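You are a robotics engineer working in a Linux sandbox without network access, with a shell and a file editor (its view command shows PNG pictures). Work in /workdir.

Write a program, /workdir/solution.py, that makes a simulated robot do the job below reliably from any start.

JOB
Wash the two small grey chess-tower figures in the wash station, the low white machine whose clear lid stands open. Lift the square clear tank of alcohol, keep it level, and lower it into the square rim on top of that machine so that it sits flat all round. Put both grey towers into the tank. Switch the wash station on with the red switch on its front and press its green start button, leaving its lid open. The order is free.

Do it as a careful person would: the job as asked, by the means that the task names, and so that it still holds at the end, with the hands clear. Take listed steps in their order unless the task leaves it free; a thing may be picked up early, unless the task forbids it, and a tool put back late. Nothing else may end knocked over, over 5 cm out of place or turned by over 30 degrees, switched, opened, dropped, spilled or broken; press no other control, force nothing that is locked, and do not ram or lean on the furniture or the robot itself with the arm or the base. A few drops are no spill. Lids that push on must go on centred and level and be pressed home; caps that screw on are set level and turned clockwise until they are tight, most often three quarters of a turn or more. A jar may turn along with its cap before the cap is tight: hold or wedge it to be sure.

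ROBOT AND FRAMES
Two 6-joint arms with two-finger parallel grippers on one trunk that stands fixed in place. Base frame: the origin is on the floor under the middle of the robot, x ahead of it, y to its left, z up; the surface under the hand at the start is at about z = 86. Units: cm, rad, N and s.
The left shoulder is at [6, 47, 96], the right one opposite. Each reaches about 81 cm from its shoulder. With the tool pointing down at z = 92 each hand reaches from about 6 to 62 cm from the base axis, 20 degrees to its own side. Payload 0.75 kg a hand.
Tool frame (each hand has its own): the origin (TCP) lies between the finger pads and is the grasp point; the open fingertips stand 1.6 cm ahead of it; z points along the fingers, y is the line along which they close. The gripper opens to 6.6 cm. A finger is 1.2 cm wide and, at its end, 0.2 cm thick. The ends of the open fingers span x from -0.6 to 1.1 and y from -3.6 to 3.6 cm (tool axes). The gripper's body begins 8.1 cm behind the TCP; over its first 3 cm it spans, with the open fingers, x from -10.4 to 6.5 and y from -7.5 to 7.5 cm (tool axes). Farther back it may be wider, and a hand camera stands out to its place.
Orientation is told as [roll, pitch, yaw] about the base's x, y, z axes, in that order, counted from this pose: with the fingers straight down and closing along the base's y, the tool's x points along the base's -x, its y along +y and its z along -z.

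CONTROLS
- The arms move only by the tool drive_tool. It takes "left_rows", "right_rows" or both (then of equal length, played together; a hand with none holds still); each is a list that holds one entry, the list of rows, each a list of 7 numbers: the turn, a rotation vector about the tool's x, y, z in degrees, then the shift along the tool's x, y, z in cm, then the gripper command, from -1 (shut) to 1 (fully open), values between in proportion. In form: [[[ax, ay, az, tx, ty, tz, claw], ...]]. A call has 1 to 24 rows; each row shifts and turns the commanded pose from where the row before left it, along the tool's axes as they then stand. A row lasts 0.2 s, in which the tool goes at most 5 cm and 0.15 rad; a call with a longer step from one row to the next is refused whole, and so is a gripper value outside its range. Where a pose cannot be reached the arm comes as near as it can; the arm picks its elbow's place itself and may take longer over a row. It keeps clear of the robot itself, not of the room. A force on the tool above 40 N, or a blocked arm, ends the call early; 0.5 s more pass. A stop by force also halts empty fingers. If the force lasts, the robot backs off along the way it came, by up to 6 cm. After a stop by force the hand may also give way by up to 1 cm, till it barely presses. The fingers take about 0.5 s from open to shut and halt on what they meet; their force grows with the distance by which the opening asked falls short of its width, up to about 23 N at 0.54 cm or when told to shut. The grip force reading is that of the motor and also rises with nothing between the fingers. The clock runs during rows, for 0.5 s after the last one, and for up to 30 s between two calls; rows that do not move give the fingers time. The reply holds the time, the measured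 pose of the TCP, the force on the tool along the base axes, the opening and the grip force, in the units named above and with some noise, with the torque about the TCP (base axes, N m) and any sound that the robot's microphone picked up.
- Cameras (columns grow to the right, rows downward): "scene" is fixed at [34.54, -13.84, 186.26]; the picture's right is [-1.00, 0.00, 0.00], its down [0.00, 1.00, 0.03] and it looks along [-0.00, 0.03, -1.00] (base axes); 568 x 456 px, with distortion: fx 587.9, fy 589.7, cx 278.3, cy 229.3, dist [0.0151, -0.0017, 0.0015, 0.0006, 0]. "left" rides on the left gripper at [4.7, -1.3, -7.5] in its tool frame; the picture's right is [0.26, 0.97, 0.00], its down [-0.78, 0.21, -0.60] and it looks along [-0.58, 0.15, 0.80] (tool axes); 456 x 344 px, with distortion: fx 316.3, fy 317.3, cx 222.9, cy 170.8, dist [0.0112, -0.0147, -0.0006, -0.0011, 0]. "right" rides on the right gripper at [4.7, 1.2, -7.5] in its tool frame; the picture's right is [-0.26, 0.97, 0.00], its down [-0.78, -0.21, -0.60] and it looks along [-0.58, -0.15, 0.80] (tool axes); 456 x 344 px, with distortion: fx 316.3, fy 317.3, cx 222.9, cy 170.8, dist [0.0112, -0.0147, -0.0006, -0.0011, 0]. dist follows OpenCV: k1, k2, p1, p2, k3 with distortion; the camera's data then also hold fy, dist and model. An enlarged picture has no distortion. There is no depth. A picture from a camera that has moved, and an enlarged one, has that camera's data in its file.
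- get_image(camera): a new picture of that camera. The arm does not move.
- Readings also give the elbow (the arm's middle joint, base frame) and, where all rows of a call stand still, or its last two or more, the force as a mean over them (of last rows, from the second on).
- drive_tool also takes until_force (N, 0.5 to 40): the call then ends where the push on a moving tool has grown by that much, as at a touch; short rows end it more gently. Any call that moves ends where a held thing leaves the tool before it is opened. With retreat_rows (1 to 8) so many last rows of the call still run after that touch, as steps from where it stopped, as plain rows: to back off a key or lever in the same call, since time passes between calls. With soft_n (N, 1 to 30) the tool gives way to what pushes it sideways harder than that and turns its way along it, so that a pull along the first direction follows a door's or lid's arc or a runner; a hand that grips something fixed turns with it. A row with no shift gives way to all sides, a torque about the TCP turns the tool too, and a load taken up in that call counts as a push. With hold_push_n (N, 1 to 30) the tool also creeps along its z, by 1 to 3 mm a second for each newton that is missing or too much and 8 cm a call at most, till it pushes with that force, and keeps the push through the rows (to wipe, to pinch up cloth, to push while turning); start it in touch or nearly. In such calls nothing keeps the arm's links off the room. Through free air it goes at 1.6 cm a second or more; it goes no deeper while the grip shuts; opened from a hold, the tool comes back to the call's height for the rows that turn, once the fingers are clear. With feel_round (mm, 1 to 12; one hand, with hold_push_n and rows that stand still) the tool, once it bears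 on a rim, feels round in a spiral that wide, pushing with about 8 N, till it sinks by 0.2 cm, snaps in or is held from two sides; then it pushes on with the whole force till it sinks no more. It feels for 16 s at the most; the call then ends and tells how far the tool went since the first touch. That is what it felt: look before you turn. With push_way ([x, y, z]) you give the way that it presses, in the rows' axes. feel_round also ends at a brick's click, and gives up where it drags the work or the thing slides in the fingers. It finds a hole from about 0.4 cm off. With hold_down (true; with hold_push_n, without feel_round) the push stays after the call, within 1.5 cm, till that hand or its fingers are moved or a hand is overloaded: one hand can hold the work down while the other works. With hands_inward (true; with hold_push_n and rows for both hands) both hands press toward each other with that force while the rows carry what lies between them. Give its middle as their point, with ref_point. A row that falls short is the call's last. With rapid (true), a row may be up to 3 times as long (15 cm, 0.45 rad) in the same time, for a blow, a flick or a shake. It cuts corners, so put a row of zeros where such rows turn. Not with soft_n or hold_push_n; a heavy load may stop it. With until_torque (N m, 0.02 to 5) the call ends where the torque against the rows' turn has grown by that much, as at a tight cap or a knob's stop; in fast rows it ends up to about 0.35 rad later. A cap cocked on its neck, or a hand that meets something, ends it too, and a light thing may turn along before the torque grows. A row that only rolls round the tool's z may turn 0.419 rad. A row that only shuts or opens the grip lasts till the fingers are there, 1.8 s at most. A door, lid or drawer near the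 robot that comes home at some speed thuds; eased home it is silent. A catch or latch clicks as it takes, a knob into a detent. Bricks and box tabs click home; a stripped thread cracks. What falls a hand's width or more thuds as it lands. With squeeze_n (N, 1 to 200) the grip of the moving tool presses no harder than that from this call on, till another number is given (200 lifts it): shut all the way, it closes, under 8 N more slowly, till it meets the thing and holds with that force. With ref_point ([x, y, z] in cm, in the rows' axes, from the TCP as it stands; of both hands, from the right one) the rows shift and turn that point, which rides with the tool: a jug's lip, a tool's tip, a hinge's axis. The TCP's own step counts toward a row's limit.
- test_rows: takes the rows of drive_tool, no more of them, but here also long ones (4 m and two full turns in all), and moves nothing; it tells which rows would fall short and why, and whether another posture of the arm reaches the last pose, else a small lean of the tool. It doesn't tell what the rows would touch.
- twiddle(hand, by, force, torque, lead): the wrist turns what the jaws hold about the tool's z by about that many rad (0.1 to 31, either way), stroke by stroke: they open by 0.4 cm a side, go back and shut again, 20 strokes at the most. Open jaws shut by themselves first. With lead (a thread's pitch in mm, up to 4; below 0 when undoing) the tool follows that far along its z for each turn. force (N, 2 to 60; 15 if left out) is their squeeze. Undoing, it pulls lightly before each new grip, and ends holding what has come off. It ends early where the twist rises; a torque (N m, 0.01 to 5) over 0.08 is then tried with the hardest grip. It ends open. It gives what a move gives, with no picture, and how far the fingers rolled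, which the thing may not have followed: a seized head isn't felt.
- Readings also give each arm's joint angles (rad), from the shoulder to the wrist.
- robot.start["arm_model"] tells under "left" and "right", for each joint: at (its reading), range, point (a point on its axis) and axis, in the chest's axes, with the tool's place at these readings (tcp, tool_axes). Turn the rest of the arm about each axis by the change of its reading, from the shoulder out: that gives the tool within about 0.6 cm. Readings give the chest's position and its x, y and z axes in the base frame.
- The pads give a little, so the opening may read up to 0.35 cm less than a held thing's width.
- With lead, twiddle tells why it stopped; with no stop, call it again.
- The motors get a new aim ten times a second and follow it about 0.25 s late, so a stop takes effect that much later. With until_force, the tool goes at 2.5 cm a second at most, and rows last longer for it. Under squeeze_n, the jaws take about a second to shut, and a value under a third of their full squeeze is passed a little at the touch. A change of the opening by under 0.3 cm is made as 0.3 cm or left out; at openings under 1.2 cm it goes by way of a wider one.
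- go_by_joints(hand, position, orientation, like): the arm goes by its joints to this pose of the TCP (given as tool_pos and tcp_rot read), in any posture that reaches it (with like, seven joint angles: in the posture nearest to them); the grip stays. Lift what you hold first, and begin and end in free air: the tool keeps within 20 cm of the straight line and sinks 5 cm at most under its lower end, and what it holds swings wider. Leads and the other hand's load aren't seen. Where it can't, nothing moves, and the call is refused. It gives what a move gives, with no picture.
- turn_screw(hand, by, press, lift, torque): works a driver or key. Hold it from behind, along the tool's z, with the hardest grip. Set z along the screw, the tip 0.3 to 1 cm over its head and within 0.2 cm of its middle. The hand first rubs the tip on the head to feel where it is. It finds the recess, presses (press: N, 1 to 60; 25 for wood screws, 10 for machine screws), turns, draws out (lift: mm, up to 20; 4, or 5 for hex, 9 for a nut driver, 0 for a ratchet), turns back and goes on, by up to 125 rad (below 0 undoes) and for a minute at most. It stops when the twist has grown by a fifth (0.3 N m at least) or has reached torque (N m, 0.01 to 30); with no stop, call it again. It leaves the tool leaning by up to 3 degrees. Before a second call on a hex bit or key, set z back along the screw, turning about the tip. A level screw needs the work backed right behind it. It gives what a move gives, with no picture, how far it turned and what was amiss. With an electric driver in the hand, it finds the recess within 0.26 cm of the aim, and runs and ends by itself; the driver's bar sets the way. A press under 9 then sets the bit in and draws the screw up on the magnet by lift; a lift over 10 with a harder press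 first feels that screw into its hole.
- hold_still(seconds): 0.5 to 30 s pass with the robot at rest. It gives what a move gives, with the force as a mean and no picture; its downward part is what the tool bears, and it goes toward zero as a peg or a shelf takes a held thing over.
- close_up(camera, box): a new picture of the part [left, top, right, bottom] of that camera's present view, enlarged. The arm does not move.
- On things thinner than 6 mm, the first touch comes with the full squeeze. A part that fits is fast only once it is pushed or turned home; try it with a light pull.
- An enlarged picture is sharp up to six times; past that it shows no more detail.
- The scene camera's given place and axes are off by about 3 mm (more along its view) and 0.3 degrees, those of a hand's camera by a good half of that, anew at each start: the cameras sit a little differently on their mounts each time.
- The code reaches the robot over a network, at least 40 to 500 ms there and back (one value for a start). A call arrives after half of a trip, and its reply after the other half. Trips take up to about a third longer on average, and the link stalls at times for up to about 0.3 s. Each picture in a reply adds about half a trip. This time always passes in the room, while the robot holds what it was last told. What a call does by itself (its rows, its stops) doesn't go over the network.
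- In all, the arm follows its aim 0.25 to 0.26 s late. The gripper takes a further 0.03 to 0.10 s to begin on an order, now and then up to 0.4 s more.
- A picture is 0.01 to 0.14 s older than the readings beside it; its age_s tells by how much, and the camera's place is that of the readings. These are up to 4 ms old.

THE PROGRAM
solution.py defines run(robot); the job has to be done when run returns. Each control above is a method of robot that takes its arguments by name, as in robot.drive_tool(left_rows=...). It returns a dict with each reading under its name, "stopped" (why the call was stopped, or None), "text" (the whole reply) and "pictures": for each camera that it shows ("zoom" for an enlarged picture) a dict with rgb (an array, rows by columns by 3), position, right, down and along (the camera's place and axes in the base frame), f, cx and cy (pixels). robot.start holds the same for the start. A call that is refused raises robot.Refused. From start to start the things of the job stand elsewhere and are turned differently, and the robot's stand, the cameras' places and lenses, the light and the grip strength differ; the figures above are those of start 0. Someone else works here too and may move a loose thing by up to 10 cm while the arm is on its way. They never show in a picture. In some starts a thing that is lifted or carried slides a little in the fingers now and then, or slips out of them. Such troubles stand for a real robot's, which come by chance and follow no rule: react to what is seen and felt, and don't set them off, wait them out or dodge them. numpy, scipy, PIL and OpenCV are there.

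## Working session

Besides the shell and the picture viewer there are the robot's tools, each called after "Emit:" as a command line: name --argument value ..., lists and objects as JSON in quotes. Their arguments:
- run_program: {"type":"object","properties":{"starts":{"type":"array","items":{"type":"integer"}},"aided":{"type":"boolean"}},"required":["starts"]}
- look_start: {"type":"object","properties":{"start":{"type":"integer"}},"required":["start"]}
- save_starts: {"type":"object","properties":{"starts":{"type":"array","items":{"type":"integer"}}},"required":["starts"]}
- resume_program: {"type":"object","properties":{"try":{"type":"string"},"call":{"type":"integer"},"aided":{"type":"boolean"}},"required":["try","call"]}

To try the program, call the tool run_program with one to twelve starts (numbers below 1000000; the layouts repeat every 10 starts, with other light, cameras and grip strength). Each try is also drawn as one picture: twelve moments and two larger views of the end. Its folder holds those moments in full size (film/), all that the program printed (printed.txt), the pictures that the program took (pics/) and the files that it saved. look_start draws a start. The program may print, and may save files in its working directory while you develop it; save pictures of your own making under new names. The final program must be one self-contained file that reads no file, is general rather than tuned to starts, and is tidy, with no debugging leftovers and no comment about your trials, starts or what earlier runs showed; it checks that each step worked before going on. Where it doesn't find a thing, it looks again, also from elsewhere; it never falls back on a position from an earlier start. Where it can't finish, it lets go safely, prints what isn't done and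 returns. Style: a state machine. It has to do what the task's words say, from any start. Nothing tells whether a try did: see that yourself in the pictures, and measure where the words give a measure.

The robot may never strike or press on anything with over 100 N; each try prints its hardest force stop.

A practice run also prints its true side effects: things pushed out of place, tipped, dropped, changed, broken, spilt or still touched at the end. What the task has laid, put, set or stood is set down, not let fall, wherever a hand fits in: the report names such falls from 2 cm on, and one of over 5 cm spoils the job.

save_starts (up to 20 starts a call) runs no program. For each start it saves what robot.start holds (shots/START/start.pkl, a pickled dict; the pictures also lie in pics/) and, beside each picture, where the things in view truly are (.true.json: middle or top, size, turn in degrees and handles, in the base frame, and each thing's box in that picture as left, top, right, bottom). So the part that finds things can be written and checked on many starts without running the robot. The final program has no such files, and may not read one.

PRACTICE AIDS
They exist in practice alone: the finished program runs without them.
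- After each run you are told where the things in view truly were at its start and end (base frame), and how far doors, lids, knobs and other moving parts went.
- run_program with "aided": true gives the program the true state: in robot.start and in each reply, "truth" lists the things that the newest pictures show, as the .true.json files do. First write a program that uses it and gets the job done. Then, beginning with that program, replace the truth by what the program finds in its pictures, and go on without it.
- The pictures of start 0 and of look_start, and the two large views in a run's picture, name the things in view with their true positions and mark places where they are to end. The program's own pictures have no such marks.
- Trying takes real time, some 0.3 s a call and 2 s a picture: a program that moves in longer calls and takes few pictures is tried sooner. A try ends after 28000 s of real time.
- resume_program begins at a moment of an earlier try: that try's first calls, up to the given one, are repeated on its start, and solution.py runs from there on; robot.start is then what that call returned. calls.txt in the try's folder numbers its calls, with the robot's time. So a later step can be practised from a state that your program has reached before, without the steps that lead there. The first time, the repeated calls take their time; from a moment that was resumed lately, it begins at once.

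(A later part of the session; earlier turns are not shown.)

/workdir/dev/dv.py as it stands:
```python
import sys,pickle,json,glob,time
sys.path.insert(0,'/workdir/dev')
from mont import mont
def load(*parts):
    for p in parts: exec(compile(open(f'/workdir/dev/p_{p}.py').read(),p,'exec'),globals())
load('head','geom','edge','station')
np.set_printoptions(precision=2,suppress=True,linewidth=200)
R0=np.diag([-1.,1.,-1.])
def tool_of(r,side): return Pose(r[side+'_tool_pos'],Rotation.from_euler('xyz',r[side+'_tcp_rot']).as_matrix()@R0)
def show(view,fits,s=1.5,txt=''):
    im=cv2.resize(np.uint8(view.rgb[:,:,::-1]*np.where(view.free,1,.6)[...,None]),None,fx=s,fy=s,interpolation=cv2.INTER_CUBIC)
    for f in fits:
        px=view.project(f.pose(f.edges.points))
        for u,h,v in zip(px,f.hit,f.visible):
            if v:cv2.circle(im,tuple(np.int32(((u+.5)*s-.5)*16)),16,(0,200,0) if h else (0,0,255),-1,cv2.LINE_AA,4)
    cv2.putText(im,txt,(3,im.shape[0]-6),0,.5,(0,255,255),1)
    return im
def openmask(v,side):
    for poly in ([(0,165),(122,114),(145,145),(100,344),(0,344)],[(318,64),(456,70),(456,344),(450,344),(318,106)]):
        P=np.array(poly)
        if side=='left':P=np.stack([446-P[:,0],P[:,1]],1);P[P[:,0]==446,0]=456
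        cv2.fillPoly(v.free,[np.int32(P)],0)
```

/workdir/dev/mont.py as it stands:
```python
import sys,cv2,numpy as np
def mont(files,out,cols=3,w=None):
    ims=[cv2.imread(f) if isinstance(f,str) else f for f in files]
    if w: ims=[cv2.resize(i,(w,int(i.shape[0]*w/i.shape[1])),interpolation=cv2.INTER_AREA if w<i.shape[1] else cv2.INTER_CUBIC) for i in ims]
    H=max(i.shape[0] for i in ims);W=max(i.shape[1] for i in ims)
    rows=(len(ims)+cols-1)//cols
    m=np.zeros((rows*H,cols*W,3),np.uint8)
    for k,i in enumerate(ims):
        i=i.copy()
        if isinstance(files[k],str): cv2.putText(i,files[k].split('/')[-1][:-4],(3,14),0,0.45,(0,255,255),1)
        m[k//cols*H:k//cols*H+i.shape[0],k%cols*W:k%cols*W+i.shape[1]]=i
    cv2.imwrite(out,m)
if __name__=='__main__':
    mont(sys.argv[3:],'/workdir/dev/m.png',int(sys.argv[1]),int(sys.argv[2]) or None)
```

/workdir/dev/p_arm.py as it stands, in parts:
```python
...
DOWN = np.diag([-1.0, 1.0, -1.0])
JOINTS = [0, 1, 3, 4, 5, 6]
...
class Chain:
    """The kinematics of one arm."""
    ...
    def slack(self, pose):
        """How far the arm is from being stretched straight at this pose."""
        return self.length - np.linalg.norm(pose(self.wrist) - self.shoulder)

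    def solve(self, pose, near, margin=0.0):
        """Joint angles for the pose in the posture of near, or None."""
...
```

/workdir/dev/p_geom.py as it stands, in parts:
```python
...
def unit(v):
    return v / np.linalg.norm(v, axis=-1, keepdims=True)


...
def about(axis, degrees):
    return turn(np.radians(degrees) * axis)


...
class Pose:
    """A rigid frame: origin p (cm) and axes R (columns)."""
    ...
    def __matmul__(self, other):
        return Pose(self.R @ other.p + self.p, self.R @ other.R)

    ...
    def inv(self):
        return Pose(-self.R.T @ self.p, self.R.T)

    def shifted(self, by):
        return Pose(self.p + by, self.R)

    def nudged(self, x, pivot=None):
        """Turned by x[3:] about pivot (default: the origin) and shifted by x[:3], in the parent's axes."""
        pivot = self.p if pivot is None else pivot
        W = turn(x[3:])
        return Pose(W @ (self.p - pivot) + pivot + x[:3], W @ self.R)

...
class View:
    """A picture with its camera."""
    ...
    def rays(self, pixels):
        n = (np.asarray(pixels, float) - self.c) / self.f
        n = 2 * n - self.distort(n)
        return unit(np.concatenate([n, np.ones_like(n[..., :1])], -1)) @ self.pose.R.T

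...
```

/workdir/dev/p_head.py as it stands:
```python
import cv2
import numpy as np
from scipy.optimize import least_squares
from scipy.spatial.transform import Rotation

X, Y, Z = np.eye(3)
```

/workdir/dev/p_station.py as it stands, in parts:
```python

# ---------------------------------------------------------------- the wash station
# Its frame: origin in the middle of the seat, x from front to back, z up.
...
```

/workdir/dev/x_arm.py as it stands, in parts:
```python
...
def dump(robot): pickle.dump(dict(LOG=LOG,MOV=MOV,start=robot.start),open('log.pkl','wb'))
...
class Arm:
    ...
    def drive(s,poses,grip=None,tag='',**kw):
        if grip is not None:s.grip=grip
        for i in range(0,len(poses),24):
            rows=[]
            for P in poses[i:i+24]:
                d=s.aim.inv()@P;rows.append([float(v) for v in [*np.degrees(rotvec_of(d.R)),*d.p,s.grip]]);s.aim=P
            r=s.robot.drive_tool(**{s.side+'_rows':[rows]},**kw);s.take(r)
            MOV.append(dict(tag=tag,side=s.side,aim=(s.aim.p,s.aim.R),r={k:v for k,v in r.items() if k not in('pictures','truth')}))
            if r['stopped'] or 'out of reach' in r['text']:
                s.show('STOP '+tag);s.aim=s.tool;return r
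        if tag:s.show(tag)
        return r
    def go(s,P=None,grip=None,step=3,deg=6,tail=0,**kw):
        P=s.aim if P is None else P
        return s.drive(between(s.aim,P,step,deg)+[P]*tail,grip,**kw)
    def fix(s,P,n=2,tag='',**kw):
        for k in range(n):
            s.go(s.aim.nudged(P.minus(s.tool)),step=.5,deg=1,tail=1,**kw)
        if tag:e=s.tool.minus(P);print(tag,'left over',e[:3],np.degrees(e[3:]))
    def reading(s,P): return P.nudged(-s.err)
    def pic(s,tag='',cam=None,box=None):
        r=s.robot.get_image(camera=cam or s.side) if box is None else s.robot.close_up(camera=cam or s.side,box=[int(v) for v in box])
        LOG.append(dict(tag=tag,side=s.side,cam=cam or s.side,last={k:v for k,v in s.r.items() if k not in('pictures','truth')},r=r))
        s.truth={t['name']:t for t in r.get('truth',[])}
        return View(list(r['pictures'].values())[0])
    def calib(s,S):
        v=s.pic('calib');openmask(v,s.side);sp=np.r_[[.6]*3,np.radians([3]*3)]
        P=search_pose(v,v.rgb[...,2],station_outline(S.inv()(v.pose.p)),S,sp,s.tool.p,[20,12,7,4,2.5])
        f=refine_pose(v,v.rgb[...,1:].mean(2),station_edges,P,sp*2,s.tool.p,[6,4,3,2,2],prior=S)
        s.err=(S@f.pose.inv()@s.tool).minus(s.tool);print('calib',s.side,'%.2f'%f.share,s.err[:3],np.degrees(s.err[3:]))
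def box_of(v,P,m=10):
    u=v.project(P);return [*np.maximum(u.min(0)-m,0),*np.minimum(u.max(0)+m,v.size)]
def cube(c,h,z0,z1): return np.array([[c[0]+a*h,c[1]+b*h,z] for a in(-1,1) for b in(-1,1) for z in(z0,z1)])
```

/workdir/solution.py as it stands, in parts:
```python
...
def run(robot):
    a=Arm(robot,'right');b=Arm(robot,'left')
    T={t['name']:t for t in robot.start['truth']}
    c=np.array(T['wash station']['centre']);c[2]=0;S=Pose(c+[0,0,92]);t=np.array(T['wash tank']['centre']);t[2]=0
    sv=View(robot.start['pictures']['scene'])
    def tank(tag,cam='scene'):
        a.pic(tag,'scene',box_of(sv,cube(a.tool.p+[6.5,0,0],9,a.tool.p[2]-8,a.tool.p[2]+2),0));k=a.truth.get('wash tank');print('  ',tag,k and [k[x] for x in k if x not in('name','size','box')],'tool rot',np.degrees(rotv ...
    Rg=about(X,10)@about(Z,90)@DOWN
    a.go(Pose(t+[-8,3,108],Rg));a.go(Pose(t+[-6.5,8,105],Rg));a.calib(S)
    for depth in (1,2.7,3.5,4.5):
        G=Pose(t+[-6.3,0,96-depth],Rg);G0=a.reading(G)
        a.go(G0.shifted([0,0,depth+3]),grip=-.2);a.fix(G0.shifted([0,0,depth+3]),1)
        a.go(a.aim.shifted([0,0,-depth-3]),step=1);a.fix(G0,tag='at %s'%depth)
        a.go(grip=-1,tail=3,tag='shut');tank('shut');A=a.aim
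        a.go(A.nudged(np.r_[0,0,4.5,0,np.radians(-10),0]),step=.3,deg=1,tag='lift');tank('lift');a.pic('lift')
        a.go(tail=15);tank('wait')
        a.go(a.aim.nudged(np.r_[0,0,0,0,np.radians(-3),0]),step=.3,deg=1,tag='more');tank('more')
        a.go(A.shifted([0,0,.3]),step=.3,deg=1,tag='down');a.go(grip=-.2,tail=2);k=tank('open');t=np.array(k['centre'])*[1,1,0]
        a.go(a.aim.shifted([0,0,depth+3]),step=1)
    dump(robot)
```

```bash
cd /workdir/dev
cat >> x_arm.py <<'EOF'
def look_pose(arm,eye,target,pixel):
    v=View(arm.robot.start['pictures'][arm.side]);T0=Pose(arm.robot.start[arm.side+'_tool_pos'],Rotation.from_euler('xyz',arm.robot.start[arm.side+'_tcp_rot']).as_matrix()@DOWN)
    d=T0.R.T@v.rays(np.array(pixel,float));e=T0.inv()(v.pose.p);w=unit(np.array(target)-eye)
    R=Rotation.align_vectors([w,unit(np.cross(Z,w))],[d,Y],weights=[np.inf,1])[0].as_matrix()
    return Pose(eye-R@e,R)
EOF
cat > e5.py <<'EOF'
def run(robot):
    a=Arm(robot,'right');b=Arm(robot,'left');rng=np.random.default_rng(int(abs(a.tool.p[0])*100))
    T={t['name']:t for t in robot.start['truth']}
    c=np.array(T['wash station']['centre']);c[2]=0;S=Pose(c+[0,0,92]);t=np.array(T['wash tank']['centre']);t[2]=0
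    sv=View(robot.start['pictures']['scene'])
    a.go(Pose([25,-35,115],DOWN))
    a.pic('empty','scene');a.pic('tank','scene',box_of(sv,cube(t,8.5,86,96),0));sb=box_of(sv,cube(c,10.5,92,103),0);a.pic('seat','scene',sb)
    O=look_pose(b,c+[-25,24,112],c+[0,0,96],(200,210));print(O.p,O.R[:,2],b.chain.slack(O))
    b.go(Pose([26,25,116],DOWN));b.go(O);v=b.pic('empty');b.calib(S)
    v.pose=b.tool.nudged(b.err)@b.tool.inv()@v.pose
    lb=box_of(v,cube(c,8.5,92,104),0);b.pic('empty',box=lb)
    def look(tag):
        b.pic(tag,box=lb);a.pic(tag);a.pic(tag,'scene',sb);k=a.truth.get('wash tank');print('  ',tag,k and [k[x] for x in k if x not in('name','size','box')]);return k
    Rg=about(X,10)@about(Z,90)@DOWN
    a.go(Pose(t+[-8,3,108],Rg));a.go(Pose(t+[-6.5,8,105],Rg));a.calib(S)
    a.go(Pose(t+[-3,-2,108],Rg));a.pic('above')
    G=Pose(t+[-6.2,0,92.5],Rg);G0=a.reading(G)
    a.go(G0.shifted([0,0,8]));a.fix(G0.shifted([0,0,8]),1);a.pic('hover');a.pic('hover','scene',box_of(sv,cube(t,8.5,86,96),0))
    a.go(a.aim.shifted([0,0,-8]),step=1,grip=-.2);a.fix(G0)
    a.go(grip=-1,tail=3,tag='shut');a.pic('shut');a.pic('shut','scene');k=a.truth['wash tank'];print(k['centre'])
    K0=Pose(np.array(k['centre'])-[0,0,5],about(Z,k['yaw']%360-180));R1=a.tool
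    hold=R1.inv()@K0.nudged(np.r_[0,0,0,0,np.radians(6.5),0],R1.p)
    a.go(a.aim.nudged(np.r_[0,0,4.5,0,np.radians(-10.5),0]),step=.3,deg=1);a.pic('lift')
    a.go(a.aim.shifted([0,0,6.5]),step=.7);a.pic('lift')
    a.go(a.aim.shifted(c-t),step=1,tag='over');k=look('over')
    def retruth(k):
        K=a.tool@hold;K=Pose(K.p,about(Z,(k['yaw']%360-180)-K.yaw)@K.R);K=Pose(np.array(k['centre'])-5*K.R[:,2],K.R);return a.tool.inv()@K
    hold=retruth(k)
    def put(x,y,z,rx,ry,rz,tag,n=2):
        K=S.nudged(np.r_[x,y,z,np.radians([rx,ry,rz])]);a.fix(K@hold.inv(),n,tag=tag);return look(tag)
    for i in range(2):
        hold=retruth(put(*rng.uniform(-.8,.8,2),rng.uniform(2,2.6),*rng.uniform(-2.5,2.5,3),'rand'))
    hold=retruth(put(-.3,-.3,2.1,-2.5,2.5,0,'ready'))
    a.go(a.aim.shifted([0,0,-1.]),step=.2,tail=1,tag='dip');look('dip')
    a.go(a.aim.shifted([0,0,-1.]),step=.2,tail=1,tag='dip');look('dip')
    a.go(a.aim.shifted([.8,.8,0]),step=.15,tail=1,tag='push');look('push')
    A=a.aim;E=(S@R1.inv().__matmul__(K0).inv()).shifted([.3,.3,0]);E=Pose([A.p[0],A.p[1],E.p[2]],E.R)
    a.go(E,step=.25,deg=1,tail=1,tag='down');look('down')
    a.go(grip=-.2,tail=2,tag='open');look('open')
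    a.go(a.aim.nudged(np.r_[0,0,7,np.radians(10),0,0]),step=1);look('up')
    a.go(a.aim.shifted([-12,-12,2]),grip=1);look('clear');b.pic('clear')
    dump(robot)
EOF
cat p_head.py p_geom.py p_edge.py p_station.py p_arm.py x_arm.py e5.py > ../solution.py
```

```text
(no output)
```

Emit:
run_program --starts '[4,6]' --aided true

```text
start 4: the program ran to its end; ended at 75 s after 76 calls; force stops 1, the hardest at 40 N; side effects: none; picture: runs/007_start4/film.png
truly, at the start (base frame, cm): wash tank middle [47.0, -29.0, 91.0], turned 180.0 degrees; wash station tank seat top [51.0, -8.0, 92.0], turned -90.0 degrees; sticky tower figure middle [31.9, -3.3, 88.6], turned -113.0 degrees; washed tower figure middle [51.8, 8.5, 88.6], turned 52.0 degrees; wash station power switch middle [39.4, 0.4, 89.1], slid to 0.0 (shut 0.0, open 1.4); wash station start button middle [39.8, -15.9, 89.1], slid to -0.0 (shut 0.0, open 0.3); uv chamber start button middle [39.1, 21.6, 89.1], slid to -0.0 (shut 0.0, open 0.3); uv chamber lid middle [49.9, 30.0, 101.7], turned to -0.0 degrees (shut 0.0, open 92.0); wash station middle [51.0, -8.0, 89.6], turned -90.0 degrees; resin printer power switch middle [39.1, -42.1, 89.1], slid to 0.0 (shut 0.0, open 1.4); resin printer lid middle [50.9, -50.5, 108.3], turned to -0.0 degrees (shut 0.0, open 92.0); uv chamber middle [50.0, 30.0, 96.0], turned -90.0 degrees; wash station lid middle [68.8, -8.0, 102.9], turned to 92.0 degrees (shut 0.0, open 92.0); uv chamber power switch middle [38.7, 38.9, 89.1], slid to 0.0 (shut 0.0, open 1.4)
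truly, at the end (base frame, cm): wash tank middle [51.2, -7.8, 97.0], turned 180.0 degrees; sticky tower figure middle [31.9, -3.3, 88.6], turned -113.0 degrees; washed tower figure middle [51.8, 8.5, 88.6], turned 52.0 degrees; wash station power switch middle [39.4, 0.4, 89.1], slid to 0.0 (shut 0.0, open 1.4); wash station start button middle [39.8, -15.9, 89.1], slid to -0.0 (shut 0.0, open 0.3); uv chamber start button middle [39.1, 21.6, 89.1], slid to -0.0 (shut 0.0, open 0.3); uv chamber lid middle [49.9, 30.0, 101.7], turned to -0.0 degrees (shut 0.0, open 92.0); wash station middle [51.0, -8.0, 89.6], turned -90.0 degrees; resin printer power switch middle [39.1, -42.1, 89.1], slid to 0.0 (shut 0.0, open 1.4); uv chamber middle [50.0, 30.0, 96.0], turned -90.0 degrees; uv chamber power switch middle [38.7, 38.9, 89.1], slid to 0.0 (shut 0.0, open 1.4); resin printer lid middle [50.9, -50.5, 108.3], turned to -0.0 degrees (shut 0.0, open 92.0); wash station lid middle [68.8, -8.0, 102.9], turned to 92.0 degrees (shut 0.0, open 92.0); resin printer middle [51.0, -55.0, 101.0], turned -90.0 degrees
truly, parts that move: wash station power switch slides from 0 (shut) to 14 (open) mm: 0 at the start, 0 to 0 on the way, 0 at the end; wash station start button slides from 0 (shut) to 3 (open) mm: -0 at the start, -0 to -0 on the way, -0 at the end; uv chamber start button slides from 0 (shut) to 3 (open) mm: -0 at the start, -0 to -0 on the way, -0 at the end; uv chamber lid turns from 0 (shut) to 92 (open) degrees: -0 at the start, -0 to -0 on the way, -0 at the end; resin printer power switch slides from 0 (shut) to 14 (open) mm: 0 at the start, 0 to 0 on the way, 0 at the end; resin printer lid turns from 0 (shut) to 92 (open) degrees: -0 at the start, -0 to -0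 on the way, -0 at the end; wash station lid turns from 0 (shut) to 92 (open) degrees: 92 at the start, 92 to 92 on the way, 92 at the end; uv chamber power switch slides from 0 (shut) to 14 (open) mm: 0 at the start, 0 to 0 on the way, 0 at the end
[ 31.62  11.12 106.8 ] [ 0.21 -0.31 -0.93] 13.753582139587678
calib left 0.72 [ 0.28 -0.49  0.3 ] [ 1.75 -3.86 -2.16]
calib right 0.85 [ 0.47  0.15 -0.36] [ 0.82 -1.36  0.37]
shut t 27.1 at [ 40.28 -29.22  92.74] err [0.1  0.16 0.43] [ 0.56 -0.51  0.24] F [-9.9 -2.7  0.9] T [ 0.3  -0.55 -0.01] gap 0.27 28.2 None []
[46.6, -29.1, 91.0]
over t 40.2 at [ 44.08  -8.65 101.98] err [-0.1  -0.27 -1.33] [-0.85  1.77 -0.29] F [-19.5 -20.7 -19.7] T [0.35 0.55 0.03] gap 0.39 27.7 None []
   over [[50.6, -8.3, 99.9], -180.0, 1, [94.8, 105.1]]
rand left over [ 0.11 -0.01 -0.31] [-0.39  0.46 -0.44]
   rand [[50.6, -8.7, 99.2], 178.0, 1, [94.1, 104.4]]
rand left over [ 0.06 -0.01 -0.05] [ 0.08  0.01 -0.09]
   rand [[51.1, -8.4, 99.4], 180.0, 2, [94.1, 104.7]]
ready left over [-0.02  0.03  0.05] [-0.03 -0.04 -0.13]
   ready [[50.9, -8.0, 99.2], 180.0, 4, [93.6, 104.7]]
dip t 54.6 at [ 44.67  -8.19 100.56] err [ 0.11 -0.14 -1.4 ] [-1.16  1.8  -0.59] F [9.6 9.1 1.1] T [-0.07  1.07  0.03] gap 0.39 27.8 None []
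   dip [[51.0, -7.9, 98.0], 180.0, 4, [92.4, 103.5]]
dip t 57.6 at [44.71 -8.14 99.19] err [ 0.15 -0.09 -1.77] [-1.28  1.8  -0.19] F [20.3 20.   6.7] T [-0.45  0.56 -0.04] gap 0.33 28.2 None []
   dip [[51.1, -7.9, 97.0], 180.0, 0, [92.0, 102.0]]
STOP push t 60.7 at [44.9  -8.12 99.48] err [-0.46 -0.87 -1.48] [-1.74  2.03 -0.17] F [4.5 5.2 0.1] T [-0.16  0.53  0.06] gap 0.36 27.9 stopped in row 7 (right hand): the force on the tool passed its limit at 40 N (the readings are from after the stop); the commanded pose is now the measured one ['stops so far: 1, the hardest at 40 N', 'stopped in row 7 (right hand): the force on the tool passed its limit at 40 N (the readings are from after the stop); the commanded pose is now the measured one']
   push [[51.2, -7.8, 97.1], 180.0, 0, [92.0, 102.1]]
down t 63.8 at [44.87 -8.17 99.24] err [-0.03 -0.05  0.5 ] [-0.29 -0.51 -0.08] F [7.4 7.5 9.3] T [-0.73  0.33  0.02] gap 0.27 28.5 None ['stops so far: 1, the hardest at 40 N']
   down [[51.2, -7.8, 97.0], 180.0, 0, [92.0, 102.0]]
open t 66.8 at [44.89 -8.2  99.24] err [-0.01 -0.08  0.5 ] [-0.29 -0.51 -0.08] F [ 0.  -2.  -1.1] T [0.13 0.01 0.03] gap 2.67 0.0 None ['stops so far: 1, the hardest at 40 N']
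   open [[51.2, -7.8, 97.0], 180.0, 0, [92.0, 102.0]]
   up [[51.2, -7.8, 97.0], 180.0, 0, [92.0, 102.0]]
   clear [[51.2, -7.8, 97.0], 180.0, 0, [92.0, 102.0]]

start 6: the program ran to its end; ended at 65 s after 76 calls; force stops 2, the hardest at 40 N; side effects: none; picture: runs/007_start6/film.png
truly, at the start (base frame, cm): wash tank middle [52.0, -34.0, 91.0], turned 180.0 degrees; wash station tank seat top [56.0, -13.0, 92.0], turned -90.0 degrees; sticky tower figure middle [42.4, 5.2, 88.6], turned 39.0 degrees; washed tower figure middle [56.3, 3.9, 88.6], turned 32.0 degrees; wash station power switch middle [44.4, -4.6, 89.1], slid to 0.0 (shut 0.0, open 1.4); wash station start button middle [44.8, -20.9, 89.1], slid to -0.0 (shut 0.0, open 0.3); resin printer power switch middle [44.1, -47.1, 89.1], slid to 0.0 (shut 0.0, open 1.4); uv chamber lid middle [54.9, 25.0, 101.7], turned to -0.0 degrees (shut 0.0, open 92.0); resin printer lid middle [55.9, -55.5, 108.3], turned to -0.0 degrees (shut 0.0, open 92.0); model car body middle [41.0, 70.0, 88.0], turned -90.0 degrees; wash station middle [56.0, -13.0, 89.6], turned -90.0 degrees; uv chamber middle [55.0, 25.0, 96.0], turned -90.0 degrees; model car body middle [52.0, 70.0, 88.0], turned -90.0 degrees
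truly, at the end (base frame, cm): wash tank middle [56.1, -12.9, 97.0], turned 179.0 degrees; sticky tower figure middle [42.4, 5.2, 88.6], turned 39.0 degrees; washed tower figure middle [56.3, 3.9, 88.6], turned 32.0 degrees; wash station power switch middle [44.4, -4.6, 89.1], slid to 0.0 (shut 0.0, open 1.4); wash station start button middle [44.8, -20.9, 89.1], slid to -0.0 (shut 0.0, open 0.3); uv chamber start button middle [44.1, 16.6, 89.1], slid to -0.0 (shut 0.0, open 0.3); uv chamber lid middle [54.9, 25.0, 101.7], turned to -0.0 degrees (shut 0.0, open 92.0); wash station middle [56.0, -13.0, 89.6], turned -90.0 degrees; resin printer power switch middle [44.1, -47.1, 89.1], slid to 0.0 (shut 0.0, open 1.4); uv chamber middle [55.0, 25.0, 96.0], turned -90.0 degrees; uv chamber power switch middle [43.7, 33.9, 89.1], slid to 0.0 (shut 0.0, open 1.4); resin printer lid middle [55.9, -55.5, 108.3], turned to -0.0 degrees (shut 0.0, open 92.0); wash station lid middle [73.8, -13.0, 102.9], turned to 92.0 degrees (shut 0.0, open 92.0); resin printer middle [56.0, -60.0, 101.0], turned -90.0 degrees
truly, parts that move: wash station power switch slides from 0 (shut) to 14 (open) mm: 0 at the start, 0 to 0 on the way, 0 at the end; wash station start button slides from 0 (shut) to 3 (open) mm: -0 at the start, -0 to -0 on the way, -0 at the end; resin printer power switch slides from 0 (shut) to 14 (open) mm: 0 at the start, 0 to 0 on the way, 0 at the end; uv chamber lid turns from 0 (shut) to 92 (open) degrees: -0 at the start, -0 to -0 on the way, -0 at the end; resin printer lid turns from 0 (shut) to 92 (open) degrees: -0 at the start, -0 to -0 on the way, -0 at the end; wash station lid turns from 0 (shut) to 92 (open) degrees: 92 at the start, 92 to 92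 on the way, 92 at the end; uv chamber start button slides from 0 (shut) to 3 (open) mm: -0 at the start, -0 to -0 on the way, -0 at the end; uv chamber power switch slides from 0 (shut) to 14 (open) mm: 0 at the start, 0 to 0 on the way, 0 at the end
2  0.14 -1.06] [-0.37  0.87  0.37]
   rand [[55.7, -12.7, 98.4], -179.0, 1, [93.2, 103.6]]
STOP  t 46.0 at [ 48.89 -13.57 103.18] err [-0.61 -0.03 -3.08] [-1.63  4.16 -0.33] F [ 2.4  1.5 -1.7] T [0.24 0.3  0.  ] gap 0.4 29.8 stopped in row 6 (right hand): the force on the tool passed its limit at 40 N (the readings are from after the stop); the commanded pose is now the measured one ['stops so far: 1, the hardest at 40 N', 'stopped in row 6 (right hand): the force on the tool passed its limit at 40 N (the readings are from after the stop); the commanded pose is now the measured one']
STOP  t 47.4 at [ 48.83 -13.5  100.9 ] err [-0.5  -0.04 -0.65] [-0.41  1.01 -0.  ] F [ 3.6  2.9 -3.1] T [0.23 0.35 0.  ] gap 0.4 29.7 stopped in row 5 (right hand): the force on the tool passed its limit at 40 N (the readings are from after the stop); the commanded pose is now the measured one ['stops so far: 2, the hardest at 40 N', 'stopped in row 5 (right hand): the force on the tool passed its limit at 40 N (the readings are from after the stop); the commanded pose is now the measured one']
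ready left over [-0.5  -0.04 -0.65] [-0.41  1.01 -0.  ]
   ready [[55.4, -13.2, 98.3], 179.0, 4, [92.8, 103.9]]
dip t 49.8 at [ 48.83 -13.52 100.58] err [ 0.   -0.02  0.68] [ 0.25 -0.26 -0.16] F [16.5 11.6 15.3] T [-0.17  0.57  0.  ] gap 0.38 29.7 None ['stops so far: 2, the hardest at 40 N']
   dip [[55.4, -13.2, 98.2], 179.0, 2, [92.9, 103.5]]
dip t 52.1 at [ 48.84 -13.51 100.38] err [ 0.01 -0.01  1.48] [ 0.84 -1.02 -0.01] F [16.  11.3 19.7] T [-0.64  0.75  0.1 ] gap 0.35 30.3 None ['stops so far: 2, the hardest at 40 N']
   dip [[55.4, -13.2, 98.2], 179.0, 0, [93.2, 103.2]]
push t 55.1 at [ 49.43 -13.25 100.38] err [-0.2  -0.55  1.48] [ 0.6  -0.71  0.28] F [-29.  -23.3  -4.1] T [0.66 0.69 0.33] gap 0.4 29.6 None ['stops so far: 2, the hardest at 40 N']
   push [[56.1, -12.9, 97.0], 179.0, 0, [92.0, 102.1]]
down t 57.4 at [ 49.63 -13.29  99.28] err [ 0.   -0.59  0.12] [-0.94 -0.49  0.17] F [-30.2 -20.9 -14.8] T [-0.04 -0.18  0.09] gap 0.3 29.9 None ['stops so far: 2, the hardest at 40 N']
   down [[56.1, -12.9, 97.0], 179.0, 0, [92.0, 102.0]]
open t 59.4 at [ 49.63 -13.03  99.58] err [ 0.   -0.33  0.42] [-0.25 -0.53  0.18] F [-17.  -12.5  -8.3] T [-0.23  0.1   0.06] gap 2.6 0.1 None ['stops so far: 2, the hardest at 40 N']
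   open [[56.1, -12.9, 97.0], 179.0, 0, [92.0, 102.0]]
   up [[56.1, -12.9, 97.0], 179.0, 0, [92.0, 102.0]]
   clear [[56.1, -12.9, 97.0], 179.0, 0, [92.0, 102.0]]
```

```bash
cd /workdir && cut -c1-210 runs/007_start4/printed.txt
```

```text
[ 31.62  11.12 106.8 ] [ 0.21 -0.31 -0.93] 13.753582139587678
calib left 0.72 [ 0.28 -0.49  0.3 ] [ 1.75 -3.86 -2.16]
calib right 0.85 [ 0.47  0.15 -0.36] [ 0.82 -1.36  0.37]
shut t 27.1 at [ 40.28 -29.22  92.74] err [0.1  0.16 0.43] [ 0.56 -0.51  0.24] F [-9.9 -2.7  0.9] T [ 0.3  -0.55 -0.01] gap 0.27 28.2 None []
[46.6, -29.1, 91.0]
over t 40.2 at [ 44.08  -8.65 101.98] err [-0.1  -0.27 -1.33] [-0.85  1.77 -0.29] F [-19.5 -20.7 -19.7] T [0.35 0.55 0.03] gap 0.39 27.7 None []
   over [[50.6, -8.3, 99.9], -180.0, 1, [94.8, 105.1]]
rand left over [ 0.11 -0.01 -0.31] [-0.39  0.46 -0.44]
   rand [[50.6, -8.7, 99.2], 178.0, 1, [94.1, 104.4]]
rand left over [ 0.06 -0.01 -0.05] [ 0.08  0.01 -0.09]
   rand [[51.1, -8.4, 99.4], 180.0, 2, [94.1, 104.7]]
ready left over [-0.02  0.03  0.05] [-0.03 -0.04 -0.13]
   ready [[50.9, -8.0, 99.2], 180.0, 4, [93.6, 104.7]]
dip t 54.6 at [ 44.67  -8.19 100.56] err [ 0.11 -0.14 -1.4 ] [-1.16  1.8  -0.59] F [9.6 9.1 1.1] T [-0.07  1.07  0.03] gap 0.39 27.8 None []
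   dip [[51.0, -7.9, 98.0], 180.0, 4, [92.4, 103.5]]
dip t 57.6 at [44.71 -8.14 99.19] err [ 0.15 -0.09 -1.77] [-1.28  1.8  -0.19] F [20.3 20.   6.7] T [-0.45  0.56 -0.04] gap 0.33 28.2 None []
   dip [[51.1, -7.9, 97.0], 180.0, 0, [92.0, 102.0]]
STOP push t 60.7 at [44.9  -8.12 99.48] err [-0.46 -0.87 -1.48] [-1.74  2.03 -0.17] F [4.5 5.2 0.1] T [-0.16  0.53  0.06] gap 0.36 27.9 stopped in row 7 (right hand): the force on the tool passed its limit at 4
   push [[51.2, -7.8, 97.1], 180.0, 0, [92.0, 102.1]]
down t 63.8 at [44.87 -8.17 99.24] err [-0.03 -0.05  0.5 ] [-0.29 -0.51 -0.08] F [7.4 7.5 9.3] T [-0.73  0.33  0.02] gap 0.27 28.5 None ['stops so far: 1, the hardest at 40 N']
   down [[51.2, -7.8, 97.0], 180.0, 0, [92.0, 102.0]]
open t 66.8 at [44.89 -8.2  99.24] err [-0.01 -0.08  0.5 ] [-0.29 -0.51 -0.08] F [ 0.  -2.  -1.1] T [0.13 0.01 0.03] gap 2.67 0.0 None ['stops so far: 1, the hardest at 40 N']
   open [[51.2, -7.8, 97.0], 180.0, 0, [92.0, 102.0]]
   up [[51.2, -7.8, 97.0], 180.0, 0, [92.0, 102.0]]
   clear [[51.2, -7.8, 97.0], 180.0, 0, [92.0, 102.0]]
```

```bash
cd /workdir/dev
cat > a6.py <<'EOF'
from dv import *
load('arm')
rows=[]
for run in ['004_start0','004_start4','004_start7','005_start4','007_start4','007_start6']:
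    D=pickle.load(open(f'/workdir/runs/{run}/log.pkl','rb'))
    for m in D['MOV']:
        s=m['side'];r=m['r'];ch=Chain(D['start'],s);T=tool_of(r,s)
        ld=r[s+'_finger_gap']<1 and r[s+'_finger_gap']>.34
        rows.append((ch.slack(T),np.linalg.norm(r[s+'_contact_force']),ld,r[s+'_joint angles'][3]))
        if ld and run=='007_start6':
            q=np.array(r[s+'_joint angles'])[JOINTS];A=Pose(*m['aim']);qc=ch.solve(A,q);q=ch.solve(T,q)
            print(m['tag'],'slack %.1f aim %.1f'%(ch.slack(T),ch.slack(A)),q[1:3],np.int32(1000*(qc-q)),r[s+'_contact_force'],r['stopped'] and 'STOP')
rows=np.array(rows)
for lo,hi in [(0,1),(1,2),(2,3),(3,4),(4,5),(5,6),(6,8),(8,10),(10,13),(13,30)]:
    k=(rows[:,0]>=lo)&(rows[:,0]<hi)
    print(lo,hi,k.sum(),'elbow %.2f'%rows[k,3].mean(),'free',np.sort(rows[k&(rows[:,2]==0),1])[-4:],'load',np.sort(rows[k&(rows[:,2]==1),1])[-4:])
EOF
python3 a6.py
```

```text
Traceback (most recent call last):
  File "/workdir/dev/a6.py", line 7, in <module>
    s=m['side'];r=m['r'];ch=Chain(D['start'],s);T=tool_of(r,s)
                            ^^^^^
NameError: name 'Chain' is not defined
```

```bash
cd /workdir/dev && sed -i "s/load('head','geom','edge','station')/load('head','geom','edge','station','arm')/" dv.py && python3 a6.py
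```

```text
 slack 18.1 aim 18.1 [0.14 1.79] [  3 -60   0  -5 -11  -2] [23.9, 4.5, -9.7] None
 slack 15.1 aim 14.6 [0.1  1.64] [  3 -59 -24  -5   1   3] [2.4, -0.1, -20.7] None
over slack 4.2 aim 4.0 [0.53 0.95] [ -1 -18 -15  -5  -6  -2] [-26.1, -18.7, -22.7] None
 slack 4.3 aim 4.2 [0.54 0.96] [ -5 -28 -13  -2 -13  -6] [3.1, 2.4, -3.5] None
 slack 4.4 aim 4.2 [0.54 0.96] [ -1 -35 -17  -5 -16 -11] [7.4, 5.3, -2.0] None
 slack 4.9 aim 4.9 [0.53 1.01] [  1 -63   0  -9 -34 -16] [26.0, 18.1, 5.8] None
 slack 5.1 aim 5.0 [0.52 1.02] [  2 -81  -3 -15 -30  -9] [9.6, 5.4, -12.2] None
 slack 3.6 aim 3.1 [0.55 0.89] [  0 -23 -53 -17   2  -8] [2.4, 1.5, -1.7] STOP
 slack 3.5 aim 3.2 [0.59 0.88] [ -3   6 -32  -3   7  -2] [3.6, 2.9, -3.1] STOP
dip slack 3.8 aim 3.9 [0.58 0.91] [  0   4  13   0 -12  -3] [16.5, 11.6, 15.3] None
dip slack 4.2 aim 4.3 [0.57 0.94] [  0  18  15  -1 -10   0] [16.0, 11.3, 19.7] None
push slack 3.5 aim 3.3 [0.61 0.88] [  7  35 -13  -3  -6  11] [-29.0, -23.3, -4.1] None
0 1 41 elbow 0.36 free [34.34 34.53 36.18 37.08] load [36.98]
1 2 17 elbow 0.62 free [35.21 35.36 35.79 36.23] load []
2 3 19 elbow 0.78 free [32.33 33.2  33.93 34.47] load [13.27 37.2  38.65 39.83]
3 4 22 elbow 0.90 free [28.72 30.5  31.3  39.6 ] load [25.32 34.6  37.41 37.43]
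4 5 14 elbow 0.99 free [24.75 24.87 24.94 26.91] load [ 9.32 27.78 32.21 39.32]
5 6 22 elbow 1.06 free [25.38 25.46 27.02 27.03] load [16.44]
6 8 49 elbow 1.17 free [25.98 26.06 26.61 28.02] load []
8 10 20 elbow 1.27 free [22.68 23.11 23.41 24.41] load []
10 13 37 elbow 1.45 free [20.48 20.72 21.06 21.74] load []
13 30 52 elbow 1.72 free [16.61 17.57 17.92 19.69] load [20.78 20.84 21.83 26.18]
```

```bash
cd /workdir; ls; ls dev runs; cat dev/p_head.py dev/p_geom.py
```

```text
dev
pics
runs
shots
solution.py
start0
dev:
a1.py
a2.py
a3.py
a4.py
a5.py
a6.py
dv.py
e1.py
e2.py
e3.py
e4.py
e5.py
fits.pkl
kin0.py
lib0.py
m.png
mont.py
p_arm.py
p_edge.py
p_geom.py
p_head.py
p_station.py
scenes0.png
scenes1.png
scenes2.png
scenes3.png
v0.py
x_arm.py

runs:
002_start0
003_start0
004_start0
004_start4
004_start7
005_start4
006_start4
007_start4
007_start6
import cv2
import numpy as np
from scipy.optimize import least_squares
from scipy.spatial.transform import Rotation

X, Y, Z = np.eye(3)


# ---------------------------------------------------------------- geometry

def unit(v):
    return v / np.linalg.norm(v, axis=-1, keepdims=True)


def turn(rotvec):
    return Rotation.from_rotvec(rotvec).as_matrix()


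def about(axis, degrees):
    return turn(np.radians(degrees) * axis)


def rotvec_of(matrix):
    return Rotation.from_matrix(matrix).as_rotvec()


class Pose:
    """A rigid frame: origin p (cm) and axes R (columns)."""

    def __init__(self, p=(0, 0, 0), R=None):
        self.p = np.array(p, float)
        self.R = np.eye(3) if R is None else np.array(R, float)

    def __matmul__(self, other):
        return Pose(self.R @ other.p + self.p, self.R @ other.R)

    def __call__(self, points):
        return np.asarray(points, float) @ self.R.T + self.p

    def inv(self):
        return Pose(-self.R.T @ self.p, self.R.T)

    def shifted(self, by):
        return Pose(self.p + by, self.R)

    def nudged(self, x, pivot=None):
        """Turned by x[3:] about pivot (default: the origin) and shifted by x[:3], in the parent's axes."""
        pivot = self.p if pivot is None else pivot
        W = turn(x[3:])
        return Pose(W @ (self.p - pivot) + pivot + x[:3], W @ self.R)

    def minus(self, other):
        return np.r_[self.p - other.p, rotvec_of(self.R @ other.R.T)]

    @property
    def yaw(self):
        return np.degrees(np.arctan2(self.R[1, 0], self.R[0, 0]))

    @property
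    def tilt(self):
        return np.degrees(np.arccos(np.clip(self.R[2, 2], -1, 1)))


class View:
    """A picture with its camera."""

    def __init__(self, picture):
        self.rgb = np.asarray(picture["rgb"], np.float32)
        axes = np.array([picture["right"], picture["down"], picture["along"]]).T
        self.pose = Pose(picture["position"], Rotation.from_matrix(axes).as_matrix())
        self.f = np.array([picture["f"], picture.get("fy", picture["f"])])
        self.c = np.array([picture["cx"], picture["cy"]])
        self.dist = np.array(picture.get("dist", np.zeros(5)), float)
        self.size = np.array(self.rgb.shape[1::-1])
        self.free = np.ones(self.rgb.shape[:2], np.uint8)

    def distort(self, n):
        k1, k2, p1, p2, _ = self.dist
        x, y = n[..., 0], n[..., 1]
        r = np.minimum(x * x + y * y, 1.5)
        g = 1 + k1 * r + k2 * r * r
        return np.stack([x * g + 2 * p1 * x * y + p2 * (r + 2 * x * x),
                         y * g + p1 * (r + 2 * y * y) + 2 * p2 * x * y], -1)

    def pixels(self, local):
        """Pixels of points given in the camera's own axes."""
        n = np.clip(local[..., :2] / np.maximum(local[..., 2:], 0.3), -20, 20)
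        return self.distort(n) * self.f + self.c

    def project(self, points):
        return self.pixels(self.pose.inv()(points))

    def rays(self, pixels):
        n = (np.asarray(pixels, float) - self.c) / self.f
        n = 2 * n - self.distort(n)
        return unit(np.concatenate([n, np.ones_like(n[..., :1])], -1)) @ self.pose.R.T

    def on_plane(self, pixels, z):
        d = self.rays(pixels)
        return self.pose.p + d * (z - self.pose.p[2]) / d[..., 2:]

    def sample(self, image, pixels, outside=0):
        flat = np.asarray(pixels, np.float32).reshape(-1, 1, 2)
        columns = 1024
        padded = np.resize(flat, (-(-len(flat) // columns) * columns, 1, 2)).reshape(-1, columns, 2)
        values = cv2.remap(image, padded, None, cv2.INTER_LINEAR, borderValue=outside)
        return values.reshape(-1, *image.shape[2:])[:len(flat)].reshape(pixels.shape[:-1] + image.shape[2:])

    def sees(self, pixels):
        return self.sample(self.free, pixels) > 0

    def hide(self, points, margin=0):
        """Marks the outline of these points (base frame) as hidden."""
        hull = cv2.convexHull(np.int32(self.project(points)))
        cv2.fillConvexPoly(self.free, hull, 0)
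        if margin:
            cv2.polylines(self.free, [hull], True, 0, 2 * margin)
```

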